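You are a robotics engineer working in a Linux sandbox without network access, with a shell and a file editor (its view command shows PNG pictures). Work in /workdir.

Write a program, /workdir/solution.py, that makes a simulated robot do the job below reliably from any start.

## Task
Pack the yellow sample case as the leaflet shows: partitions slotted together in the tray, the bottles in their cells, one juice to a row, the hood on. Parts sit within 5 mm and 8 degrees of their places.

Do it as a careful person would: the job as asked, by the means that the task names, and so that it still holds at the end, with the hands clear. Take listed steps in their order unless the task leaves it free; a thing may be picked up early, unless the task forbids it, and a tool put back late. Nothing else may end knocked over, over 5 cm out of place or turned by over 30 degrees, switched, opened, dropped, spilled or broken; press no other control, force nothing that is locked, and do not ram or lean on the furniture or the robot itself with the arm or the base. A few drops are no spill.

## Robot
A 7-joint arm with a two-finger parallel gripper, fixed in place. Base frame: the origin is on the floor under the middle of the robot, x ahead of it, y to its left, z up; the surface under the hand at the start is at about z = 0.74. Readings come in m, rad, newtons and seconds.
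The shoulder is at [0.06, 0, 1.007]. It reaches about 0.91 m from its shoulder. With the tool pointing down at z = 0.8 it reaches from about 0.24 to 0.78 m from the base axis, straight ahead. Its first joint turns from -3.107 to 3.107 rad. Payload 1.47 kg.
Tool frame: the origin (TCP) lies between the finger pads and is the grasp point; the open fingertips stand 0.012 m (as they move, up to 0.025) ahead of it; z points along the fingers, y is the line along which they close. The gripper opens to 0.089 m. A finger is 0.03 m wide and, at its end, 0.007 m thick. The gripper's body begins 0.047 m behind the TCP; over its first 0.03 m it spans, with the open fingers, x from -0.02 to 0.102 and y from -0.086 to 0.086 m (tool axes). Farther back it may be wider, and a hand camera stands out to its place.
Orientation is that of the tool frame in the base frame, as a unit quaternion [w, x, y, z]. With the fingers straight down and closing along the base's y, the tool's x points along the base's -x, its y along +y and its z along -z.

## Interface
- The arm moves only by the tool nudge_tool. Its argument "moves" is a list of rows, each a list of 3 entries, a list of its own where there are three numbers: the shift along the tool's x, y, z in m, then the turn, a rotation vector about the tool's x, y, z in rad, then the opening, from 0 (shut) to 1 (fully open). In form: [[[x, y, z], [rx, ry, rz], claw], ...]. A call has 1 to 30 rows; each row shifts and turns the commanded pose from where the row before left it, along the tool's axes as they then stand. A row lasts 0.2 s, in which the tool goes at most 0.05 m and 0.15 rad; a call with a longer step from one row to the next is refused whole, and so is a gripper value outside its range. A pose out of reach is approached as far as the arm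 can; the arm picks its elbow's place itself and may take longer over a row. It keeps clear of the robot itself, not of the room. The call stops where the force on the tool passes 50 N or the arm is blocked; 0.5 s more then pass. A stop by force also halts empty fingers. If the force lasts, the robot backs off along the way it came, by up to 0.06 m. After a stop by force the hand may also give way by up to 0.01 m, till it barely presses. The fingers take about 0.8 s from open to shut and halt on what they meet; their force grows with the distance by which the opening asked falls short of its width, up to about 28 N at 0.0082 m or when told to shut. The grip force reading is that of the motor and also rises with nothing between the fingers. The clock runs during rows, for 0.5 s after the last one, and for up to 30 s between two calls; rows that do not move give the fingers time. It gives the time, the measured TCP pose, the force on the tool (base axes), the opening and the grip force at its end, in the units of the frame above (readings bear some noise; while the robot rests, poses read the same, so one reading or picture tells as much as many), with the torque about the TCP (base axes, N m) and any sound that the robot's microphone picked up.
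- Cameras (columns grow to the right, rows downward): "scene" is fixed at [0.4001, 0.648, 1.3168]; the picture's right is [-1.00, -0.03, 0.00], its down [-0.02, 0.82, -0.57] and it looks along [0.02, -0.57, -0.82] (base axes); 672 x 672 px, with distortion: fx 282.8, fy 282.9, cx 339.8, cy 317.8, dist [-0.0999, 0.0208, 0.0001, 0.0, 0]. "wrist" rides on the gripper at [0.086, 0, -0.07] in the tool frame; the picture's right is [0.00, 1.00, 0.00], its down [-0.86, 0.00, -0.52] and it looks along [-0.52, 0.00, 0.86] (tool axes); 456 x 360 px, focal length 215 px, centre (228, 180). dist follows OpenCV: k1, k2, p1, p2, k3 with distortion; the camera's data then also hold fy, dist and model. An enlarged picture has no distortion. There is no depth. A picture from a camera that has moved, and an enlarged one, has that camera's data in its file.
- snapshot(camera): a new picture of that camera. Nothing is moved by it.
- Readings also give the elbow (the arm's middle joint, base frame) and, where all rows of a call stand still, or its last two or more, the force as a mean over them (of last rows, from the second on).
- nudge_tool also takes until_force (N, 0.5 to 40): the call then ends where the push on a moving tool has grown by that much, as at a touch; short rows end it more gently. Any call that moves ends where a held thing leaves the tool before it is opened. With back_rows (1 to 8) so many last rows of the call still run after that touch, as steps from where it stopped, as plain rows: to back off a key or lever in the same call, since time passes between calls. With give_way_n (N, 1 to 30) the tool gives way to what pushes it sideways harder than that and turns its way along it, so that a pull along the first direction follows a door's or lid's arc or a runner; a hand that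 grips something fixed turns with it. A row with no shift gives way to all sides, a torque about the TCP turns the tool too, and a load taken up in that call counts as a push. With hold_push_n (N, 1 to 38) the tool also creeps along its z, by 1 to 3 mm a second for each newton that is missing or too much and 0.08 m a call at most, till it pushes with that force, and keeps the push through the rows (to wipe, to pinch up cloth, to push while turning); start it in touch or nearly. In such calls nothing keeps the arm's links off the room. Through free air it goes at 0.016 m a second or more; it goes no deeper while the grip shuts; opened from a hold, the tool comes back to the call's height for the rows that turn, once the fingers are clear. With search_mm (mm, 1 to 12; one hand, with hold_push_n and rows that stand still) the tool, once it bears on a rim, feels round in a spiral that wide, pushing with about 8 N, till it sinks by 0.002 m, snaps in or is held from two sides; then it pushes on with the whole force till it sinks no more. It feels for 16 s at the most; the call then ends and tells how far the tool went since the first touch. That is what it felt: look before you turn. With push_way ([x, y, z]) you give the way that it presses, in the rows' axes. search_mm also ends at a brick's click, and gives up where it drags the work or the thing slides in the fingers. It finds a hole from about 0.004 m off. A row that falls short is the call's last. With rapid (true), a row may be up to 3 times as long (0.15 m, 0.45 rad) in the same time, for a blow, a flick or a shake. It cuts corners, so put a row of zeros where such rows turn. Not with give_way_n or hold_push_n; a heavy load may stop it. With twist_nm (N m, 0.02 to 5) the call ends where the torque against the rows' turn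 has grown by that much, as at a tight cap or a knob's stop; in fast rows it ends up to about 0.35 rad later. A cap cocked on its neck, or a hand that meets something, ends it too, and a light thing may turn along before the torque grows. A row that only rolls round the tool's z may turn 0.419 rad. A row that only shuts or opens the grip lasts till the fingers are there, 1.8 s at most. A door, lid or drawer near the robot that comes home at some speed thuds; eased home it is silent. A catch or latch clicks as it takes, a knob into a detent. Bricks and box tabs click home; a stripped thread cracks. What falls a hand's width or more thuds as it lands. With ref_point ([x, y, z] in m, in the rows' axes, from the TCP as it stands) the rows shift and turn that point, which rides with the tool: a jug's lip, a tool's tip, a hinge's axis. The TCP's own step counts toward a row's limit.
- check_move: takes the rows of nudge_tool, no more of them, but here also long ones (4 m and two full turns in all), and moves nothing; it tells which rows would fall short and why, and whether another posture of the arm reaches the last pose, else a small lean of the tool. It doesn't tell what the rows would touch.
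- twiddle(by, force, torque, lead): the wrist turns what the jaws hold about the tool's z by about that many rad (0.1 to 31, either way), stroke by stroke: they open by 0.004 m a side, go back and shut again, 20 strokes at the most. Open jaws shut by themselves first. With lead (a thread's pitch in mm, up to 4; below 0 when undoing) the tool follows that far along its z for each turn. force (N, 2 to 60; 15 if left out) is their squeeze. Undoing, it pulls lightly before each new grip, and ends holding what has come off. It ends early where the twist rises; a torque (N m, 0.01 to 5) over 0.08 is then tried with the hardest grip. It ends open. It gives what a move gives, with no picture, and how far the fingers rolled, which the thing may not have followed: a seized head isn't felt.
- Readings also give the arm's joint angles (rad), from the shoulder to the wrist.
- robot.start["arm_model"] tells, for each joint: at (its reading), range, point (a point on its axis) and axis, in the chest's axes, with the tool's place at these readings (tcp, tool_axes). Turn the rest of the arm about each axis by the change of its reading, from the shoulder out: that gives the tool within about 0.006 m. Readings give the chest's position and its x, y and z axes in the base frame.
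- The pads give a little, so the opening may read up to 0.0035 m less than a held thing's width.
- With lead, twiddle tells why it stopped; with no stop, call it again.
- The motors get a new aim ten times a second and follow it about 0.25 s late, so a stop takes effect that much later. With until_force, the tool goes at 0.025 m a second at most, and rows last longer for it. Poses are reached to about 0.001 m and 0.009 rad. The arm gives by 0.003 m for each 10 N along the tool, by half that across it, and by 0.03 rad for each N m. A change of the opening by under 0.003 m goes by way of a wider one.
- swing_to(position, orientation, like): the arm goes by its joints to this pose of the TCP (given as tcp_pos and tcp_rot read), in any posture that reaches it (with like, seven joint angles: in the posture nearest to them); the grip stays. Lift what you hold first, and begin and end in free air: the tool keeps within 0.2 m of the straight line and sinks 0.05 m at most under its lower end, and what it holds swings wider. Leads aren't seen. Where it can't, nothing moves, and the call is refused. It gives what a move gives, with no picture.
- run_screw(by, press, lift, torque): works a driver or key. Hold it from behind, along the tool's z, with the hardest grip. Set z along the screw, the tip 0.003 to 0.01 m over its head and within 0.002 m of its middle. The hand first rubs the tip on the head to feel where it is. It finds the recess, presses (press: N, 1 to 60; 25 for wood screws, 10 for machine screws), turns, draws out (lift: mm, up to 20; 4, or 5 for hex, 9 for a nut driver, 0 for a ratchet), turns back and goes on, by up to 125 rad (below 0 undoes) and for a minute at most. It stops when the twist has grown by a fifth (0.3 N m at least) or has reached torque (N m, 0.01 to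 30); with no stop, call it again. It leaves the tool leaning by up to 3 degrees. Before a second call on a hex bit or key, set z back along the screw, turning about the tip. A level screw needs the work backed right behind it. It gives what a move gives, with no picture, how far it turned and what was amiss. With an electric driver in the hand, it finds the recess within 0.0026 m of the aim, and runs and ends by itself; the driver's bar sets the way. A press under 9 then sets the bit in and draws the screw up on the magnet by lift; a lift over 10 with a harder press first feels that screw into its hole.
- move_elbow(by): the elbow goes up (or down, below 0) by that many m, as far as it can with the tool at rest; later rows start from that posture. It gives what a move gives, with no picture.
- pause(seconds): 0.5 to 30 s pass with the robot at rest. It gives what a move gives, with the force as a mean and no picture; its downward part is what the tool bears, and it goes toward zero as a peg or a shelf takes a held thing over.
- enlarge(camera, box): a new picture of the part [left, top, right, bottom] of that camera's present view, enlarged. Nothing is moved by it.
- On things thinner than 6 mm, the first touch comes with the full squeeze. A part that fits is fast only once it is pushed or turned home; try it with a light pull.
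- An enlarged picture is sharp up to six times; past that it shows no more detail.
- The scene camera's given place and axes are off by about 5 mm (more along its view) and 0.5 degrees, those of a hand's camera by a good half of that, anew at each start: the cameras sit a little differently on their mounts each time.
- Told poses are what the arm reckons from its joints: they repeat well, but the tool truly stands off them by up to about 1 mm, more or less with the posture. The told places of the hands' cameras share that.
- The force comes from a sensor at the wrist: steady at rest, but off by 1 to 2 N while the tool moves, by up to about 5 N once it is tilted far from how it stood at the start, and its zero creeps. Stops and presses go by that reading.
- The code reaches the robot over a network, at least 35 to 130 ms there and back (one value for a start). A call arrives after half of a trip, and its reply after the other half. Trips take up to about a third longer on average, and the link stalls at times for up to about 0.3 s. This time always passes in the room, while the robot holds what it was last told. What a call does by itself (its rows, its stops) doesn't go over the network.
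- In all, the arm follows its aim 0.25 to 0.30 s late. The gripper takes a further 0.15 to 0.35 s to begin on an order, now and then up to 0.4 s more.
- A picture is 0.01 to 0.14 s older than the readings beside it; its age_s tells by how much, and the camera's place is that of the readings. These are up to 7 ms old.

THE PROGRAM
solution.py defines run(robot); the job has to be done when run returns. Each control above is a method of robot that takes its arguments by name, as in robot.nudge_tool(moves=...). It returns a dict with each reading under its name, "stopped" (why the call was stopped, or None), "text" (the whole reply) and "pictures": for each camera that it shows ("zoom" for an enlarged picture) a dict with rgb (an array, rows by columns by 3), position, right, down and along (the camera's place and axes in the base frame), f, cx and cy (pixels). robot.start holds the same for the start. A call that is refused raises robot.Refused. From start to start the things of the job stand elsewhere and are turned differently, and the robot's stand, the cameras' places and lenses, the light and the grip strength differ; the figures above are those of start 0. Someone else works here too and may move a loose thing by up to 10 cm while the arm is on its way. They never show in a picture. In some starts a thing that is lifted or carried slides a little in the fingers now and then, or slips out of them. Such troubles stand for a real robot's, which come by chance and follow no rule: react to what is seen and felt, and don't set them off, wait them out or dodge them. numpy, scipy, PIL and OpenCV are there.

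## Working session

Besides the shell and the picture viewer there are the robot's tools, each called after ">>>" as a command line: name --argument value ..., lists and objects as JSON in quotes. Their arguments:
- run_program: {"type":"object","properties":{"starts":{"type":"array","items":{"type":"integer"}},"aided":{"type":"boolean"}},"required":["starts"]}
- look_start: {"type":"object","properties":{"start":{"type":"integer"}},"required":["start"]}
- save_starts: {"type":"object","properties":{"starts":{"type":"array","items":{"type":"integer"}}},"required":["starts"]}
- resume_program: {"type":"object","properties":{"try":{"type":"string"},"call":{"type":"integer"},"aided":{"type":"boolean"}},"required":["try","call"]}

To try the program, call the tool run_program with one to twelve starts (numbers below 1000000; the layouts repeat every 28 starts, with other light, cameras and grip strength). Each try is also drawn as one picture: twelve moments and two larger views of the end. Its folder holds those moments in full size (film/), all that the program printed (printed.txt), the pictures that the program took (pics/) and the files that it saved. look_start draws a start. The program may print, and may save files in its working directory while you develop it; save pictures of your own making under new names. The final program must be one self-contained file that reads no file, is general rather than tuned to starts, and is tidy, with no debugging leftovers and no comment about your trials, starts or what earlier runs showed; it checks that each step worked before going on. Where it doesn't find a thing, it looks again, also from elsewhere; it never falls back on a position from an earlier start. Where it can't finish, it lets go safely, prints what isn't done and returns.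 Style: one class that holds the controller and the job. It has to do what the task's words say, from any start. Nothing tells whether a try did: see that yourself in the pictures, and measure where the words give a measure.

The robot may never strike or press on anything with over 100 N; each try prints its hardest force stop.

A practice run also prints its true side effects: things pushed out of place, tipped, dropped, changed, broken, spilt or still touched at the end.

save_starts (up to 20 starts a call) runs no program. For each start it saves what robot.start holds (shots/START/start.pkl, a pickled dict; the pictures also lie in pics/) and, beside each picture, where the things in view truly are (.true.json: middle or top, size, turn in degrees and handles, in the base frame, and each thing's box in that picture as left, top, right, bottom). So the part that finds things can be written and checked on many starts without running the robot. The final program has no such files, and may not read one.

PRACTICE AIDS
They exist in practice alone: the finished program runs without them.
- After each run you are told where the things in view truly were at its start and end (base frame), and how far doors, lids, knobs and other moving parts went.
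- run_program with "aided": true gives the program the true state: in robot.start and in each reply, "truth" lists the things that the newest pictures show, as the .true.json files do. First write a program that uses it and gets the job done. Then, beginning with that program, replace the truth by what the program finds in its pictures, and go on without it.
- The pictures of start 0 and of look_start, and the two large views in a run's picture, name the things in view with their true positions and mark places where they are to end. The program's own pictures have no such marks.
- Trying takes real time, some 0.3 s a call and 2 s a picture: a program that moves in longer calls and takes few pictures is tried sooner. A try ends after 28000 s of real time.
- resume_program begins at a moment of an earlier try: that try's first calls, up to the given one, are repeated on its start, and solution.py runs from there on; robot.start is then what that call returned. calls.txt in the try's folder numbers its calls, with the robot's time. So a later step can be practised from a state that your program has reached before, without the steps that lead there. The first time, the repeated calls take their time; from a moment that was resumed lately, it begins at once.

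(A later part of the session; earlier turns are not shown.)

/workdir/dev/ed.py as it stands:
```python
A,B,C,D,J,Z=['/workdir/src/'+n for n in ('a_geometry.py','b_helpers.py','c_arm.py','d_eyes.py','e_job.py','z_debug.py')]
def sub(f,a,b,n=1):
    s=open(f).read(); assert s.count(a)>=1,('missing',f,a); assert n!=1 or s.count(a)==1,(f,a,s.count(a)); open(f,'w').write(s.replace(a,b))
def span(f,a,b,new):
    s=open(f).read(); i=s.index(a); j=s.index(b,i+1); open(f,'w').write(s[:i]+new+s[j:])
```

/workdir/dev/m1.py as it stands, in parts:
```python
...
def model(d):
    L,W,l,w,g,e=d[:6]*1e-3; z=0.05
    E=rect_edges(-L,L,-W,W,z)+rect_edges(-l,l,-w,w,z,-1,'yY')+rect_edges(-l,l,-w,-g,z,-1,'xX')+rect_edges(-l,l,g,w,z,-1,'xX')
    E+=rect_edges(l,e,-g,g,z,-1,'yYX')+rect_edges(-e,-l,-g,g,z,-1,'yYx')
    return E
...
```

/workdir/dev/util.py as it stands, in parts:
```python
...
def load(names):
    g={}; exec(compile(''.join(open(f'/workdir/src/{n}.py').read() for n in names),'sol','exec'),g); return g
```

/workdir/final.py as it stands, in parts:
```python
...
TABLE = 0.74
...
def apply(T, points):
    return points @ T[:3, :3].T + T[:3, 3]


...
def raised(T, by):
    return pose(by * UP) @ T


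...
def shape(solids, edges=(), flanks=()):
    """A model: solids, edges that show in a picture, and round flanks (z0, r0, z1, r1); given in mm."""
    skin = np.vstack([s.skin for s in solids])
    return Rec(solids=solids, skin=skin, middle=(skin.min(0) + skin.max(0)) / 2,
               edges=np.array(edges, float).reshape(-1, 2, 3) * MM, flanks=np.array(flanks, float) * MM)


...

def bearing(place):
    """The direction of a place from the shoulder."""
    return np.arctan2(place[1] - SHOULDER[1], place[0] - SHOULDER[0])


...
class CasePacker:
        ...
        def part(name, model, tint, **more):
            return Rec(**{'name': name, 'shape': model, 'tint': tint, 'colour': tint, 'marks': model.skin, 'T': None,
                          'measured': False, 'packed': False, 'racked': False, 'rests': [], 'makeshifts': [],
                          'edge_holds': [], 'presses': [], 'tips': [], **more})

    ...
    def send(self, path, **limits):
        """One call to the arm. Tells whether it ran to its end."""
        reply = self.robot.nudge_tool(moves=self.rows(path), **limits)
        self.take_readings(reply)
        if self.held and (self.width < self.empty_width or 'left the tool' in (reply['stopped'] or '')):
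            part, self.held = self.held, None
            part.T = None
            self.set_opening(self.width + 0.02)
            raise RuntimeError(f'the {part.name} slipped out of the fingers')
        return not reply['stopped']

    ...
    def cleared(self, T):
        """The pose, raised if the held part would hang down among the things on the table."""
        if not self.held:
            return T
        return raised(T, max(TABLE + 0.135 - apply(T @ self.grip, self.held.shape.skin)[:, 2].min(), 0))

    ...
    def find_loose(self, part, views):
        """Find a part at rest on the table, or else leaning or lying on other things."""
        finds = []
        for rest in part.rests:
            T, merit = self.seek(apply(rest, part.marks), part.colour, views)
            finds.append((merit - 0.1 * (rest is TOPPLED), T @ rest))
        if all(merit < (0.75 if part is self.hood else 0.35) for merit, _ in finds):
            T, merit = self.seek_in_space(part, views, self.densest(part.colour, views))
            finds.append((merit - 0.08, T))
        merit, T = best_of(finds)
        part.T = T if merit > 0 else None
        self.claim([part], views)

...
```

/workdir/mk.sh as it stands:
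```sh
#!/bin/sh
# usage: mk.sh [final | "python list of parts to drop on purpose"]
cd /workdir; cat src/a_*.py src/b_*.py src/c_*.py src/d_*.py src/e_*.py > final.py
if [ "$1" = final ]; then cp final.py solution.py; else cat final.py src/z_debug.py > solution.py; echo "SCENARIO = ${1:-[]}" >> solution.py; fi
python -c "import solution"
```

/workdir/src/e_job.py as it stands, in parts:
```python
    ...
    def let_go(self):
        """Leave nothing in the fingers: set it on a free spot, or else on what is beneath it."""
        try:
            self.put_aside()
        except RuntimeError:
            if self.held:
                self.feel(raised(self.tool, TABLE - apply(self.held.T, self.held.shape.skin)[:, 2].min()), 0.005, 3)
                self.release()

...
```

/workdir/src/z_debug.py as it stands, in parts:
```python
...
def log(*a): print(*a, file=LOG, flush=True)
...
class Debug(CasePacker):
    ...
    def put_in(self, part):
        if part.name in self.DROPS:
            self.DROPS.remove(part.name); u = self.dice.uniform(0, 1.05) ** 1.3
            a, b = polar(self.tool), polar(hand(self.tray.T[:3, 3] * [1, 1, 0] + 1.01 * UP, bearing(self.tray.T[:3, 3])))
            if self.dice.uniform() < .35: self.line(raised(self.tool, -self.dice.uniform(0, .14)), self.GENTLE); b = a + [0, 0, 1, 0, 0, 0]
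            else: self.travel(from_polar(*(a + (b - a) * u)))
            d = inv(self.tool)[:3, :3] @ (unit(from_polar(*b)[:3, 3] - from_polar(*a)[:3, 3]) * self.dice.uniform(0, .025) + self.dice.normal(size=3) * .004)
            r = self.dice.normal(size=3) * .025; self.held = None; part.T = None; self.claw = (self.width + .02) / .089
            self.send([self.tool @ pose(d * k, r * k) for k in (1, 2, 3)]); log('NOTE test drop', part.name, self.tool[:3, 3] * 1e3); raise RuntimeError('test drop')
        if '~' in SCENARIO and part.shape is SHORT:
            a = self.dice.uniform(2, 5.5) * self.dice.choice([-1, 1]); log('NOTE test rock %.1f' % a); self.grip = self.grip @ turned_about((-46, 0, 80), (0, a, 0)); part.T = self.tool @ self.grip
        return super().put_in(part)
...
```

>>> run_program --starts '[425,426,427,428,429,430,431,432,433,434,435,436]'

```text
start 425: the program ran to its end; ended at 691 s after 507 calls; force stops 0; side effects: none; picture: runs/057_start425/film.png
truly, at the start (base frame, m): shelf tray middle [0.32, 0.519, 0.765], turned -39.0 degrees; long partition middle [0.081, 0.714, 0.786], turned -56.0 degrees; short partition middle [0.001, 0.661, 0.786], turned -56.0 degrees; short partition middle [0.041, 0.687, 0.786], turned -56.0 degrees; orange juice bottle middle [0.272, 0.655, 0.796], turned 144.0 degrees; orange juice bottle middle [0.118, 0.493, 0.796], turned -19.0 degrees; orange juice bottle middle [0.391, 0.393, 0.796], turned -39.0 degrees; apple juice bottle middle [0.298, 0.337, 0.796], turned 40.0 degrees; apple juice bottle middle [0.449, 0.433, 0.796], turned 159.0 degrees; apple juice bottle middle [0.51, 0.343, 0.796], turned 44.0 degrees; case hood middle [0.518, 0.154, 0.805], turned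 -166.0 degrees
truly, at the end (base frame, m): case hood middle [0.319, 0.519, 0.824], turned -38.0 degrees; leaflet middle [0.424, 0.761, 0.873], turned -37.0 degrees; partition holder middle [0.038, 0.685, 0.752], turned -57.0 degrees
truly, parts that move: pump button slides from 0 (shut) to 4 (open) mm: -0 at the start, -0 to -0 on the way, -0 at the end
the apple bottle 2 slipped out of the fingers; looking again
the fingers missed the hood; looking again
The case is packed.

start 426: the program ran to its end; ended at 635 s after 486 calls; force stops 0; side effects: none; picture: runs/057_start426/film.png
truly, at the start (base frame, m): shelf tray middle [0.413, 0.143, 0.765], turned -81.0 degrees; long partition middle [0.502, 0.439, 0.786], turned -106.0 degrees; short partition middle [0.41, 0.466, 0.786], turned -106.0 degrees; short partition middle [0.456, 0.452, 0.786], turned -106.0 degrees; orange juice bottle middle [0.543, 0.317, 0.796], turned -79.0 degrees; orange juice bottle middle [0.437, 0.309, 0.796], turned 93.0 degrees; orange juice bottle middle [0.597, 0.412, 0.796], turned -174.0 degrees; apple juice bottle middle [0.46, 0.006, 0.796], turned -89.0 degrees; apple juice bottle middle [0.581, 0.02, 0.796], turned 132.0 degrees; apple juice bottle middle [0.596, -0.121, 0.796], turned 163.0 degrees; case hood middle [0.467, -0.218, 0.805], turned -74.0 degrees; partition holder middle [0.454, 0.453, 0.752], turned -106.0 degrees
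truly, at the end (base frame, m): shelf tray middle [0.413, 0.143, 0.765], turned -81.0 degrees; case hood middle [0.411, 0.144, 0.824], turned 99.0 degrees; leaflet middle [0.741, 0.18, 0.873], turned -91.0 degrees; partition holder middle [0.454, 0.453, 0.752], turned -106.0 degrees
the orange bottle 3 slipped out of the fingers; looking again
the apple bottle 1 slipped out of the fingers; looking again
The case is packed.

start 427: the program ran to its end; ended at 986 s after 701 calls; force stops 0; side effects: none; picture: runs/057_start427/film.png
truly, at the start (base frame, m): shelf tray middle [0.31, 0.333, 0.765], turned 129.0 degrees; long partition middle [0.12, 0.633, 0.786], turned -60.0 degrees; short partition middle [0.038, 0.585, 0.786], turned -60.0 degrees; short partition middle [0.079, 0.609, 0.786], turned -60.0 degrees; orange juice bottle middle [0.151, 0.721, 0.796], turned -142.0 degrees; orange juice bottle middle [0.162, 0.512, 0.796], turned -41.0 degrees; orange juice bottle middle [0.085, 0.474, 0.796], turned 124.0 degrees; apple juice bottle middle [0.309, 0.517, 0.796], turned 103.0 degrees; apple juice bottle middle [0.63, 0.378, 0.796], turned 45.0 degrees; apple juice bottle middle [0.386, 0.435, 0.796], turned 23.0 degrees; case hood middle [0.53, 0.203, 0.805], turned 92.0 degrees; partition holder middle [0.078, 0.608, 0.752], turned -60.0 degrees
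truly, at the end (base frame, m): shelf tray middle [0.311, 0.334, 0.765], turned 129.0 degrees; case hood middle [0.311, 0.334, 0.824], turned 128.0 degrees; leaflet middle [0.512, 0.659, 0.873], turned -32.0 degrees; partition holder middle [0.077, 0.608, 0.752], turned -60.0 degrees
truly, parts that move: pump button slides from 0 (shut) to 4 (open) mm: -0 at the start, -0 to -0 on the way, -0 at the end
the orange bottle 3 slipped out of the fingers; looking again
the orange bottle 3 slipped out of the fingers; looking again
the orange bottle 3 slipped out of the fingers; looking again
the orange bottle 3 slipped out of the fingers; looking again
The case is packed.

start 428: the program ran to its end; ended at 549 s after 418 calls; force stops 0; side effects: none; picture: runs/057_start428/film.png
truly, at the start (base frame, m): shelf tray middle [0.531, 0.278, 0.765], turned -124.0 degrees; long partition middle [0.487, 0.576, 0.786], turned -86.0 degrees; short partition middle [0.391, 0.57, 0.786], turned -86.0 degrees; short partition middle [0.439, 0.573, 0.786], turned -86.0 degrees; orange juice bottle middle [0.347, 0.15, 0.796], turned 54.0 degrees; orange juice bottle middle [0.59, 0.573, 0.796], turned 101.0 degrees; orange juice bottle middle [0.344, 0.46, 0.796], turned -103.0 degrees; apple juice bottle middle [0.378, 0.052, 0.796], turned -11.0 degrees; apple juice bottle middle [0.534, 0.032, 0.796], turned 71.0 degrees; apple juice bottle middle [0.36, 0.367, 0.796], turned -146.0 degrees; case hood middle [0.43, -0.11, 0.805], turned -32.0 degrees; leaflet middle [0.754, 0.17, 0.873], turned -83.0 degrees
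truly, at the end (base frame, m): shelf tray middle [0.531, 0.279, 0.765], turned -123.0 degrees; case hood middle [0.531, 0.278, 0.824], turned 57.0 degrees; leaflet middle [0.754, 0.17, 0.873], turned -83.0 degrees; partition holder middle [0.434, 0.572, 0.752], turned -86.0 degrees
The case is packed.

start 429: the program ran to its end; ended at 538 s after 418 calls; force stops 0; side effects: none; picture: runs/057_start429/film.png
truly, at the start (base frame, m): shelf tray middle [0.205, 0.545, 0.765], turned 133.0 degrees; long partition middle [0.04, 0.661, 0.786], turned -33.0 degrees; short partition middle [-0.013, 0.581, 0.786], turned -33.0 degrees; short partition middle [0.014, 0.621, 0.786], turned -33.0 degrees; orange juice bottle middle [0.081, 0.724, 0.796], turned -8.0 degrees; orange juice bottle middle [-0.084, 0.758, 0.796], turned 170.0 degrees; orange juice bottle middle [0.149, 0.422, 0.796], turned -60.0 degrees; apple juice bottle middle [0.254, 0.364, 0.796], turned 67.0 degrees; apple juice bottle middle [0.246, 0.644, 0.796], turned -26.0 degrees; apple juice bottle middle [0.398, 0.459, 0.796], turned -175.0 degrees; case hood middle [0.552, 0.273, 0.805], turned 103.0 degrees
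truly, at the end (base frame, m): case hood middle [0.203, 0.544, 0.824], turned 134.0 degrees; partition holder middle [0.013, 0.619, 0.752], turned -33.0 degrees; leaflet middle [0.44, 0.762, 0.873], turned -41.0 degrees
The case is packed.

start 430: the program ran to its end; ended at 522 s after 418 calls; force stops 0; side effects: none; picture: runs/057_start430/film.png
truly, at the start (base frame, m): shelf tray middle [0.571, 0.242, 0.765], turned 179.0 degrees; long partition middle [0.541, 0.457, 0.786], turned -112.0 degrees; short partition middle [0.452, 0.492, 0.786], turned -112.0 degrees; short partition middle [0.497, 0.475, 0.786], turned -112.0 degrees; orange juice bottle middle [0.512, 0.341, 0.796], turned -29.0 degrees; orange juice bottle middle [0.354, 0.441, 0.796], turned -56.0 degrees; orange juice bottle middle [0.418, 0.276, 0.796], turned 124.0 degrees; apple juice bottle middle [0.628, 0.048, 0.796], turned 157.0 degrees; apple juice bottle middle [0.403, 0.088, 0.796], turned 140.0 degrees; apple juice bottle middle [0.408, 0.167, 0.796], turned -17.0 degrees; case hood middle [0.478, -0.222, 0.805], turned -105.0 degrees
truly, at the end (base frame, m): case hood middle [0.573, 0.242, 0.824], turned -1.0 degrees; leaflet middle [0.822, 0.198, 0.873], turned -86.0 degrees; partition holder middle [0.496, 0.475, 0.752], turned -111.0 degrees
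The case is packed.

start 431: the program ran to its end; ended at 538 s after 420 calls; force stops 0; side effects: none; picture: runs/057_start431/film.png
truly, at the start (base frame, m): shelf tray middle [0.305, 0.449, 0.765], turned 69.0 degrees; long partition middle [0.139, 0.669, 0.786], turned -18.0 degrees; short partition middle [0.108, 0.578, 0.786], turned -18.0 degrees; short partition middle [0.124, 0.623, 0.786], turned -18.0 degrees; orange juice bottle middle [0.035, 0.743, 0.796], turned -154.0 degrees; orange juice bottle middle [0.294, 0.647, 0.796], turned -43.0 degrees; orange juice bottle middle [0.389, 0.594, 0.796], turned 56.0 degrees; apple juice bottle middle [0.384, 0.23, 0.796], turned -89.0 degrees; apple juice bottle middle [0.236, 0.576, 0.796], turned -170.0 degrees; apple juice bottle middle [0.441, 0.527, 0.796], turned -132.0 degrees; case hood middle [0.56, 0.324, 0.805], turned 38.0 degrees; partition holder middle [0.123, 0.622, 0.752], turned -18.0 degrees
truly, at the end (base frame, m): case hood middle [0.304, 0.449, 0.824], turned 70.0 degrees; partition holder middle [0.123, 0.62, 0.752], turned -19.0 degrees; leaflet middle [0.493, 0.711, 0.873], turned -49.0 degrees
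The case is packed.

start 432: the program ran to its end; ended at 1020 s after 738 calls; force stops 0; side effects: none; picture: runs/057_start432/film.png
truly, at the start (base frame, m): shelf tray middle [0.348, 0.407, 0.765], turned -46.0 degrees; long partition middle [0.122, 0.652, 0.786], turned -45.0 degrees; short partition middle [0.054, 0.584, 0.786], turned -45.0 degrees; short partition middle [0.088, 0.618, 0.786], turned -45.0 degrees; orange juice bottle middle [0.192, 0.373, 0.796], turned -173.0 degrees; orange juice bottle middle [0.022, 0.531, 0.796], turned -30.0 degrees; orange juice bottle middle [0.187, 0.711, 0.796], turned 84.0 degrees; apple juice bottle middle [0.451, 0.269, 0.796], turned 108.0 degrees; apple juice bottle middle [0.277, 0.302, 0.796], turned -178.0 degrees; apple juice bottle middle [0.149, 0.471, 0.796], turned -70.0 degrees; case hood middle [0.542, 0.155, 0.805], turned -86.0 degrees
truly, at the end (base frame, m): case hood middle [0.346, 0.41, 0.824], turned -46.0 degrees; leaflet middle [0.585, 0.567, 0.873], turned -33.0 degrees; partition holder middle [0.086, 0.616, 0.752], turned -45.0 degrees
the long partition slipped out of the fingers; looking again
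the long partition or the tray was not found; looking again
the long partition or the tray was not found; looking again
the long partition slipped out of the fingers; looking again
the long partition slipped out of the fingers; looking again
The case is packed.

start 433: the program ran to its end; ended at 561 s after 442 calls; force stops 0; side effects: none; picture: runs/057_start433/film.png
truly, at the start (base frame, m): shelf tray middle [0.372, 0.543, 0.765], turned -35.0 degrees; long partition middle [0.242, 0.765, 0.786], turned -23.0 degrees; short partition middle [0.205, 0.677, 0.786], turned -23.0 degrees; short partition middle [0.224, 0.721, 0.786], turned -23.0 degrees; orange juice bottle middle [0.359, 0.342, 0.796], turned 24.0 degrees; orange juice bottle middle [0.282, 0.479, 0.796], turned -167.0 degrees; orange juice bottle middle [0.079, 0.655, 0.796], turned -109.0 degrees; apple juice bottle middle [0.522, 0.32, 0.796], turned 126.0 degrees; apple juice bottle middle [0.584, 0.468, 0.796], turned -138.0 degrees; apple juice bottle middle [0.495, 0.592, 0.796], turned 43.0 degrees; case hood middle [0.692, 0.207, 0.805], turned -98.0 degrees
truly, at the end (base frame, m): case hood middle [0.371, 0.545, 0.824], turned -34.0 degrees; partition holder middle [0.224, 0.718, 0.752], turned -23.0 degrees; leaflet middle [0.683, 0.621, 0.873], turned -48.0 degrees
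The case is packed.

start 434: the program ran to its end; ended at 538 s after 418 calls; force stops 0; side effects: none; picture: runs/057_start434/film.png
truly, at the start (base frame, m): shelf tray middle [0.467, 0.131, 0.765], turned 9.0 degrees; long partition middle [0.471, 0.406, 0.786], turned -109.0 degrees; short partition middle [0.38, 0.438, 0.786], turned -109.0 degrees; short partition middle [0.425, 0.422, 0.786], turned -109.0 degrees; orange juice bottle middle [0.618, 0.035, 0.796], turned -170.0 degrees; orange juice bottle middle [0.501, 0.291, 0.796], turned -77.0 degrees; orange juice bottle middle [0.348, 0.236, 0.796], turned -79.0 degrees; apple juice bottle middle [0.368, -0.118, 0.796], turned -116.0 degrees; apple juice bottle middle [0.361, 0.029, 0.796], turned -82.0 degrees; apple juice bottle middle [0.629, 0.308, 0.796], turned 44.0 degrees; case hood middle [0.519, -0.096, 0.805], turned -98.0 degrees
truly, at the end (base frame, m): shelf tray middle [0.467, 0.132, 0.765], turned 10.0 degrees; case hood middle [0.468, 0.132, 0.824], turned 9.0 degrees; leaflet middle [0.794, 0.166, 0.873], turned -94.0 degrees; partition holder middle [0.424, 0.422, 0.752], turned -109.0 degrees
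The case is packed.

start 435: the program ran to its end; ended at 568 s after 418 calls; force stops 0; side effects: none; picture: runs/057_start435/film.png
truly, at the start (base frame, m): shelf tray middle [0.348, 0.612, 0.765], turned 151.0 degrees; long partition middle [0.105, 0.696, 0.786], turned -62.0 degrees; short partition middle [0.02, 0.65, 0.786], turned -62.0 degrees; short partition middle [0.063, 0.673, 0.786], turned -62.0 degrees; orange juice bottle middle [0.261, 0.487, 0.796], turned 145.0 degrees; orange juice bottle middle [0.247, 0.774, 0.796], turned 147.0 degrees; orange juice bottle middle [0.18, 0.58, 0.796], turned -172.0 degrees; apple juice bottle middle [0.356, 0.367, 0.796], turned -130.0 degrees; apple juice bottle middle [0.312, 0.441, 0.796], turned -70.0 degrees; apple juice bottle middle [0.162, 0.486, 0.796], turned -162.0 degrees; case hood middle [0.549, 0.347, 0.805], turned -131.0 degrees; leaflet middle [0.556, 0.702, 0.873], turned -53.0 degrees
truly, at the end (base frame, m): case hood middle [0.347, 0.611, 0.824], turned -28.0 degrees; leaflet middle [0.556, 0.702, 0.873], turned -53.0 degrees; partition holder middle [0.062, 0.673, 0.752], turned -62.0 degrees
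The case is packed.

start 436: the program ran to its end; ended at 824 s after 572 calls; force stops 0; side effects: none; picture: runs/057_start436/film.png
truly, at the start (base frame, m): shelf tray middle [0.342, 0.495, 0.765], turned -91.0 degrees; long partition middle [0.111, 0.723, 0.786], turned -27.0 degrees; short partition middle [0.068, 0.637, 0.786], turned -27.0 degrees; short partition middle [0.089, 0.68, 0.786], turned -27.0 degrees; orange juice bottle middle [0.308, 0.738, 0.796], turned -114.0 degrees; orange juice bottle middle [0.153, 0.538, 0.796], turned -126.0 degrees; orange juice bottle middle [0.423, 0.61, 0.796], turned 104.0 degrees; apple juice bottle middle [0.42, 0.297, 0.796], turned 171.0 degrees; apple juice bottle middle [0.483, 0.368, 0.796], turned 56.0 degrees; apple juice bottle middle [0.522, 0.531, 0.796], turned 0.0 degrees; case hood middle [0.641, 0.317, 0.805], turned -29.0 degrees
truly, at the end (base frame, m): shelf tray middle [0.343, 0.495, 0.765], turned -91.0 degrees; case hood middle [0.342, 0.495, 0.824], turned 90.0 degrees; leaflet middle [0.53, 0.763, 0.873], turned -51.0 degrees; partition holder middle [0.089, 0.678, 0.752], turned -26.0 degrees
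truly, parts that move: pump button slides from 0 (shut) to 4 (open) mm: -0 at the start, -0 to -0 on the way, -0 at the end
the orange bottle 2 slipped out of the fingers; looking again
the apple bottle 2 slipped out of the fingers; looking again
the fingers missed the hood; looking again
The case is packed.
```

```bash
cd /workdir && for s in 427 432; do echo == $s; grep "NOTE\|TROUBLE\|left the\|SURVEY" runs/057_start$s/log.txt | sed 's/orange bottle/ob/; s/long partition/lp/; s/ q \[.*//; s/stopped in row//; s/out of the fingers//' | cut -c1-150; done
```

```text
== 427
SURVEY e0 [0, 1, 2, 3, 4, 5] y95 y90 y94 b67 g60 g0 g56 g0 g54 g0 o88 o33 o88 o60 o74 o30 table 354 45.1
   t304 [' 13: the held thing left the tool; t'] [ 260.4  354.3 1009.3] [-0.2  0.5 -0.2]
TROUBLE t306 the ob 3 slipped  ['put_in', 'put_in', 'aim', 'look_at', 'go', 'travel', 'follow', 'send']
SURVEY e1 [52, 53, 54, 55, 56, 57] y91 y81 y69 b76 g62 g19 g56 g16 g56 g0 o8 o62 table 350 45.4
NOTE stray e2 ob 3 [234, 528, 762] t90 h161  f54
NOTE ease e3 ob 3 t351
NOTE  grasp ob 3 slant 23 roll -0.03 stretch 0.490 w 41.2 F 27.9 z 776.6 [-0.5  0.2 -0.1]
NOTE set_down ob 3 [514.1 484.9 761. ] tilt 90 slant 0
NOTE stray e4 ob 3 [513, 429, 762] t90 h4  f55
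NOTE ease e5 ob 3 t408
NOTE  grasp ob 3 slant 30 roll 0.80 stretch 0.468 w 41.2 F 27.6 z 775.7 [-0.2  0.6  0.4]
NOTE set_down ob 3 [614.5 -15.9 740. ] tilt 0 slant 60
   t440 [' 11: the held thing left the tool; t'] [ 607.8  -27.5 1009.5] [-0.4  0.3 -0.9]
TROUBLE t441 the ob 3 slipped  ['fetch', 'ease', 'ease', 'set_down', 'set_down', 'go', 'travel', 'follow', 'send']
SURVEY e6 [64, 65, 66, 67, 68, 69] y92 y89 y69 b79 g62 g0 g59 g0 g56 g0 o19 o26 S24 table 349 45.5
NOTE stray e7 ob 3 [677, -83, 762] t91 h-141  f56
NOTE ease e8 ob 3 t492
NOTE  grasp ob 3 slant 0 roll -0.75 stretch 0.547 w 41.2 F 27.6 z 777.7 [-0.6  0.5  0.2]
   t515 [' 11: the held thing left the tool; t'] [676.4 -81.4 911.8] [-0.1  0.2  1.2]
TROUBLE t516 the ob 3 slipped  ['fetch', 'ease', 'ease', 'lift', 'rise', 'line', 'follow', 'send']
SURVEY e9 [73, 74, 75, 76, 77, 78] y90 y91 y66 b69 g64 g0 g56 g0 g55 g0 o22 o53 table 351 45.1
NOTE stray e10 ob 3 [685, -101, 762] t90 h39  f57
NOTE ease e11 ob 3 t566
NOTE  grasp ob 3 slant 1 roll -0.71 stretch 0.559 w 41.6 F 27.9 z 778.4 [-0.5  0.5  0.2]
NOTE set_down ob 3 [756.2  48.8 761. ] tilt 90 slant 0
NOTE stray e12 ob 3 [713, 84, 763] t90 h-128  f58
NOTE ease e13 ob 3 t633
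NOTE  grasp ob 3 slant 31 roll -0.80 stretch 0.500 w 41.2 F 28.4 z 776.4 [-0.8 -0.3 -0.2]
NOTE set_down ob 3 [613.2 -16.2 740. ] tilt 0 slant 60
TROUBLE t665 the ob 3 slipped  ['fetch', 'ease', 'ease', 'set_down', 'set_down', 'go', 'line', 'follow', 'send']
SURVEY e14 [85, 86, 87, 88, 89, 90] y92 y86 y64 b77 g62 g0 g58 g0 g55 g0 o20 o67 table 351 45.2
NOTE stray e15 ob 3 [659, 58, 763] t90 h-123  f59
NOTE ease e16 ob 3 t716
NOTE  grasp ob 3 slant 30 roll 0.91 stretch 0.617 w 41.2 F 27.9 z 776.4 [-1.4  0.2  2.4]
NOTE set_down ob 3 [686.9 206.6 740. ] tilt 0 slant 60
== 432
SURVEY e0 [0, 1, 2, 3, 4, 5] y96 y91 y93 b65 g61 g2 g56 g2 g56 g0 o94 o39 o92 o15 o85 o3 table 349 45.4
   t71 [' 9: the held thing left the tool; th'] [119.6 654.2 931.2] [0.2 0.2 0.8]
TROUBLE t72 the lp slipped  ['fetch', 'lift', 'rise', 'line', 'follow', 'send']
SURVEY e1 [12, 13, 14, 15, 16, 17] y94 y87 y92 b82 g59 g8 g59 g0 g55 g0 o94 o40 o92 o23 o86 o9 S3 table 349 45.2
TROUBLE t96 the lp or the tray was not found ['fetch', 'locate']
SURVEY e2 [18, 19, 20, 21, 22, 23] y96 y91 y92 b80 g62 g1 g60 g14 g50 g0 o95 o53 o92 o53 o89 o53 S5 table 348 45.2
TROUBLE t120 the lp or the tray was not found ['fetch', 'locate']
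SURVEY e3 [24, 25, 26, 27, 28, 29] y95 y93 y92 b81 g63 g0 g58 g11 g53 g0 o93 o48 o93 o32 o92 o0 S9 table 348 45.3
NOTE stray e4 lp [125, 651, 786] t4 h-45  f13
   t196 [' 12: the held thing left the tool; t'] [ 344.8  410.8 1008.4] [ 0.3 -0.4  0. ]
TROUBLE t197 the lp slipped  ['put_in', 'put_in', 'aim', 'look_at', 'go', 'travel', 'follow', 'send']
SURVEY e5 [33, 34, 35, 36, 37, 38] y93 y89 y94 b73 g58 g1 g58 g0 g55 g0 o94 o38 o93 o21 o87 o0 S83 table 349 45.2
NOTE stray e6 lp [322, 544, 743] t89 h-16  f14
NOTE ease e7 lp t246
NOTE drag lp [-56.2  97.4   0. ] slant 0
NOTE stray e8 lp [293, 603, 743] t89 h143  f15
NOTE ease e9 lp t304
NOTE drag lp [-97.4 -56.2   0. ] slant 0
NOTE stray e10 lp [221, 557, 742] t89 h143  f16
NOTE ease e11 lp t359
NOTE  grasp lp slant 0 roll 1.30 stretch 0.487 w 80.0 F 6.1 z 756.0 [0.5 0.4 3.6]
   t378 [' 3: the held thing left the tool; th'] [270.1 520.8 765.1] [0.4 0.5 1.2]
TROUBLE t380 the lp slipped  ['fetch', 'ease', 'ease', 'lift', 'line', 'follow', 'send']
SURVEY e12 [48, 49, 50, 51, 52, 53] y94 y90 y90 b79 g58 g6 g58 g5 g53 g0 o95 o37 o93 o21 o86 o0 S73 table 349 45.2
NOTE stray e13 lp [220, 557, 743] t89 h-37  f17
NOTE ease e14 lp t432
NOTE  grasp lp slant 0 roll 1.29 stretch 0.485 w 80.0 F 7.8 z 755.7 [-0.4 -1.   3.8]
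NOTE set_down lp [406.4 159.6 741.5] tilt 90 slant 0
NOTE stray e15 lp [379, 131, 742] t90 h135  f18
NOTE  grasp lp slant 66 roll -0.82 stretch 0.219 w 3.7 F 25.5 z 774.6 [0.2 0.6 2. ]
```

```bash
cd /workdir && python - <<'E'
import glob,re
for f in sorted(glob.glob('runs/04[2-9]_*/log.txt')+glob.glob('runs/05*/log.txt')):
    L=open(f).read().split('\n')
    for i,l in enumerate(L):
        m=re.search(r' S(-?\d+) table',l)
        if l.startswith('SURVEY') and m and int(m[1])<40 and 'partition' in L[i+2]:
            nxt=[x for x in L[i+2:i+8] if x.startswith(('NOTE stray','TROUBLE'))][:2]
            h=re.search(r'holde (\[[^]]*\])',L[i+1]); c=re.search(r'(long |short) (\[[^]]*\] t\d+|None)',L[i+1])
            print(f[5:17],m[1],'H',h and h[1],c and c[2],'|',' '.join(re.sub(r'NOTE stray e\d+ |partition |ERR.*|\[\'.*|TROUBLE t\d+ the','',x)[:44] for x in nxt))
E
```

```text
042_start330 11 H [46, 706, 752] [82, 676, 827] t78 | long [82, 676, 827] t78 h58   long is not where it seemed to be 
042_start330 10 H [51, 705, 752] [55, 683, 819] t82 | long [55, 683, 819] t82 h147   long is not where it seemed to be 
042_start330 9 H [49, 705, 752] [55, 683, 813] t121 | long [55, 683, 813] t121 h-32   long is not where it seemed to be 
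042_start330 7 H [52, 708, 752] None |  long or the tray was not found 
042_start330 11 H [52, 708, 752] [94, 687, 817] t59 | long [94, 687, 817] t59 h130   long is not where it seemed to be 
042_start330 10 H [49, 705, 752] [88, 680, 819] t90 | long [88, 680, 819] t90 h-96   long is not where it seemed to be 
042_start330 7 H [49, 705, 752] None |  long or the tray was not found 
046_start330 33 H [76, 686, 752] [127, 606, 816] t119 | long [114, 669, 761] t82 h91 
046_start339 34 H [422, 411, 752] [459, 200, 786] t22 | long [461, 202, 780] t22 h30 
049_start330 37 H [77, 693, 752] [100, 608, 811] t158 | long [123, 654, 756] t69 h-123  re is no room to work in 
049_start330 31 H [85, 680, 752] [15, 677, 821] t103 | long [15, 677, 821] t103 h-9   long is not where it seemed to be 
049_start330 38 H [85, 680, 752] [98, 642, 805] t141 | long [123, 654, 756] t69 h-124  re is no room to work in 
049_start340 16 H [20, 692, 752] [187, 550, 785] t175 | short 2 [187, 550, 785] t175 h87   short 2 is not where it seemed to be 
049_start340 17 H [20, 689, 752] [189, 579, 791] t82 | short 2 [181, 577, 781] t5 h102 
049_start346 39 H [496, 474, 752] [582, 268, 776] t82 | long [584, 264, 770] t90 h178 
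049_start346 25 H [496, 475, 752] [582, 275, 775] t99 | long [585, 273, 771] t88 h-180 
049_start347 19 H [134, 672, 752] [126, 597, 793] t90 | long [132, 645, 756] t80 h71 
049_start347 26 H [137, 672, 752] [128, 635, 757] t91 | long [132, 645, 763] t90 h-109   fingers missed the long 
049_start347 32 H [137, 672, 752] [116, 600, 806] t98 | long [128, 634, 761] t91 h71 
049_start347 22 H [137, 672, 752] [130, 636, 767] t92 | long [132, 645, 763] t90 h-109   fingers missed the long 
049_start348 -6 H [88, 621, 752] None |  long or the tray was not found 
049_start348 12 H [88, 621, 752] [120, 656, 791] t2 | long [118, 657, 785] t2 h-45 
049_start349 37 H [197, 657, 752] [209, 693, 765] t82 | long [212, 692, 766] t89 h157 
049_start350 8 H [423, 424, 752] None |  short 2 or the tray was not found   short 2 or the tray was not found 
049_start350 2 H [424, 424, 752] None |  short 2 or the tray was not found   short 2 or the tray was not found 
049_start350 4 H [422, 423, 752] None |  short 2 or the tray was not found   short 2 or the tray was not found 
049_start350 3 H [425, 423, 752] None |  short 2 or the tray was not found   short 2 or the tray was not found 
049_start350 8 H [425, 423, 752] None |  short 2 or the tray was not found   short 2 or the tray was not found 
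049_start350 1 H [425, 423, 752] None |  short 2 or the tray was not found 
049_start351 18 H [66, 673, 752] [107, 669, 774] t100 | long [106, 676, 767] t89 h118 
049_start351 0 H [58, 669, 752] None |  short 2 or the tray was not found 
049_start351 30 H [57, 672, 752] [408, 785, 790] t108 | short 2 [408, 785, 790] t108 h144   short 2 is not where it seemed to be 
049_start351 35 H [57, 672, 752] [403, 780, 801] t78 | short 2 [403, 780, 801] t78 h43   short 2 is not where it seemed to be 
049_start351 0 H [57, 672, 752] None |  short 2 or the tray was not found   short 2 or the tray was not found 
049_start351 -5 H [57, 672, 752] None |  short 2 or the tray was not found 
049_start351 10 H [57, 672, 752] [59, 665, 786] t117 | short 2 [61, 671, 757] t79 h-150 
050_start359 16 H [466, 511, 752] [434, 470, 792] t168 | short 2 [434, 472, 787] t3 h-52  f35  short 2 slipped out of the fingers 
050_start359 35 H [465, 512, 752] [465, 428, 787] t8 | short 2 [471, 421, 785] t7 h-53  f36
054_start401 17 H [14, 619, 752] [16, 620, 808] t61 | short 1 [18, 612, 786] t6 h-34  f24
054_start403 13 H [123, 621, 752] [132, 617, 793] t90 | short 1 [132, 618, 787] t0 h-18  f24
054_start403 9 H [123, 621, 752] [121, 620, 796] t43 | short 2 [123, 571, 787] t0 h-18  f34
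057_start432 3 H [87, 617, 752] None |  long or the tray was not found   long or the tray was not found 
057_start432 5 H [87, 617, 752] None |  long or the tray was not found 
057_start432 9 H [87, 617, 752] [138, 609, 828] t105 | long [125, 651, 786] t4 h-45  f13  long slipped out of the fingers 
```

```bash
cd /workdir && grep "test drop\|slipped" runs/049_start350/log.txt | cut -c1-90; python - <<'E'
import pickle
d=pickle.load(open('runs/049_start350/dbg.pkl','rb'))
s={}
for p in d['pics'][-6:]:
    for t in p['truth']:
        if 'partition' in t['name'] or 'tray' in t['name']: s[t['name'],tuple(round(x,2) for x in t['centre'])]=t.get('tilt')
print(s)
E
```

```text
NOTE test drop long partition [ 465.9  333.1 1002.5]
TROUBLE t79 test drop ['put_in']
NOTE test drop short partition 2 [ 367.4  406.7 1044.6]
TROUBLE t258 test drop ['put_in']
{('shelf tray', (0.47, 0.13, 0.77)): 0, ('long partition', (0.47, 0.13, 0.78)): 0, ('short partition', (0.46, 0.16, 0.0)): 90, ('short partition', (0.45, 0.13, 0.78)): 0, ('partition holder', (0.42, 0.42, 0.75)): 0}
```

```bash
cd /workdir && cat > /tmp/e5.py <<'E'
from ed import *
sub(C,'''            part.T = None
            self.set_opening''','''            part.T = raised(part.T, -headroom(part.shape, part.T))
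            self.set_opening''')
sub(B,'''def bearing(place):''','''def headroom(model, T):
    """How high the lowest point of a model at a pose is over the table."""
    return apply(T, model.skin)[:, 2].min() - TABLE


def bearing(place):''')
sub(C,"max(TABLE + 0.135 - apply(T @ self.grip, self.held.shape.skin)[:, 2].min(), 0))","max(0.135 - headroom(self.held.shape, T @ self.grip), 0))")
sub(J,"TABLE - apply(self.held.T, self.held.shape.skin)[:, 2].min())","-headroom(self.held.shape, self.held.T))")
sub(D,'''        """Find a part at rest on the table, or else leaning or lying on other things."""
''','''        """Find a part at rest on the table, or else leaning or lying on other things.
        One that doesn't show will be looked for closely where it was last."""
''')
sub(D,'''        part.T = T if merit > 0 else None
''','''        if merit > 0:
            part.T = T
''')
sub(Z,"self.held = None; part.T = None;","self.held = None; part.T = raised(part.T, -height_of(part.shape, part.T));")
for f in (B,C,J): 
    s=open(f).read().replace('headroom','height_of'); open(f,'w').write(s)
E
PYTHONPATH=dev python /tmp/e5.py && ./mk.sh && awk 'length>120{print FILENAME": "FNR": "length}' src/[a-e]_*.py; grep -n "height_of" src/*.py | cut -c1-170
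```

```text
src/b_helpers.py:132:def height_of(model, T):
src/c_arm.py:126:            part.T = raised(part.T, -height_of(part.shape, part.T))
src/c_arm.py:188:        return raised(T, max(0.135 - height_of(self.held.shape, T @ self.grip), 0))
src/e_job.py:507:                self.feel(raised(self.tool, -height_of(self.held.shape, self.held.T)), 0.005, 3)
src/z_debug.py:84:            r = self.dice.normal(size=3) * .025; self.held = None; part.T = raised(part.T, -height_of(part.shape, part.T)); self.claw = (self.width + .0
```

```bash
cd /workdir && ./mk.sh "['long partition','short partition 2','!orange bottle 1']"
```

```text
(no output)
```

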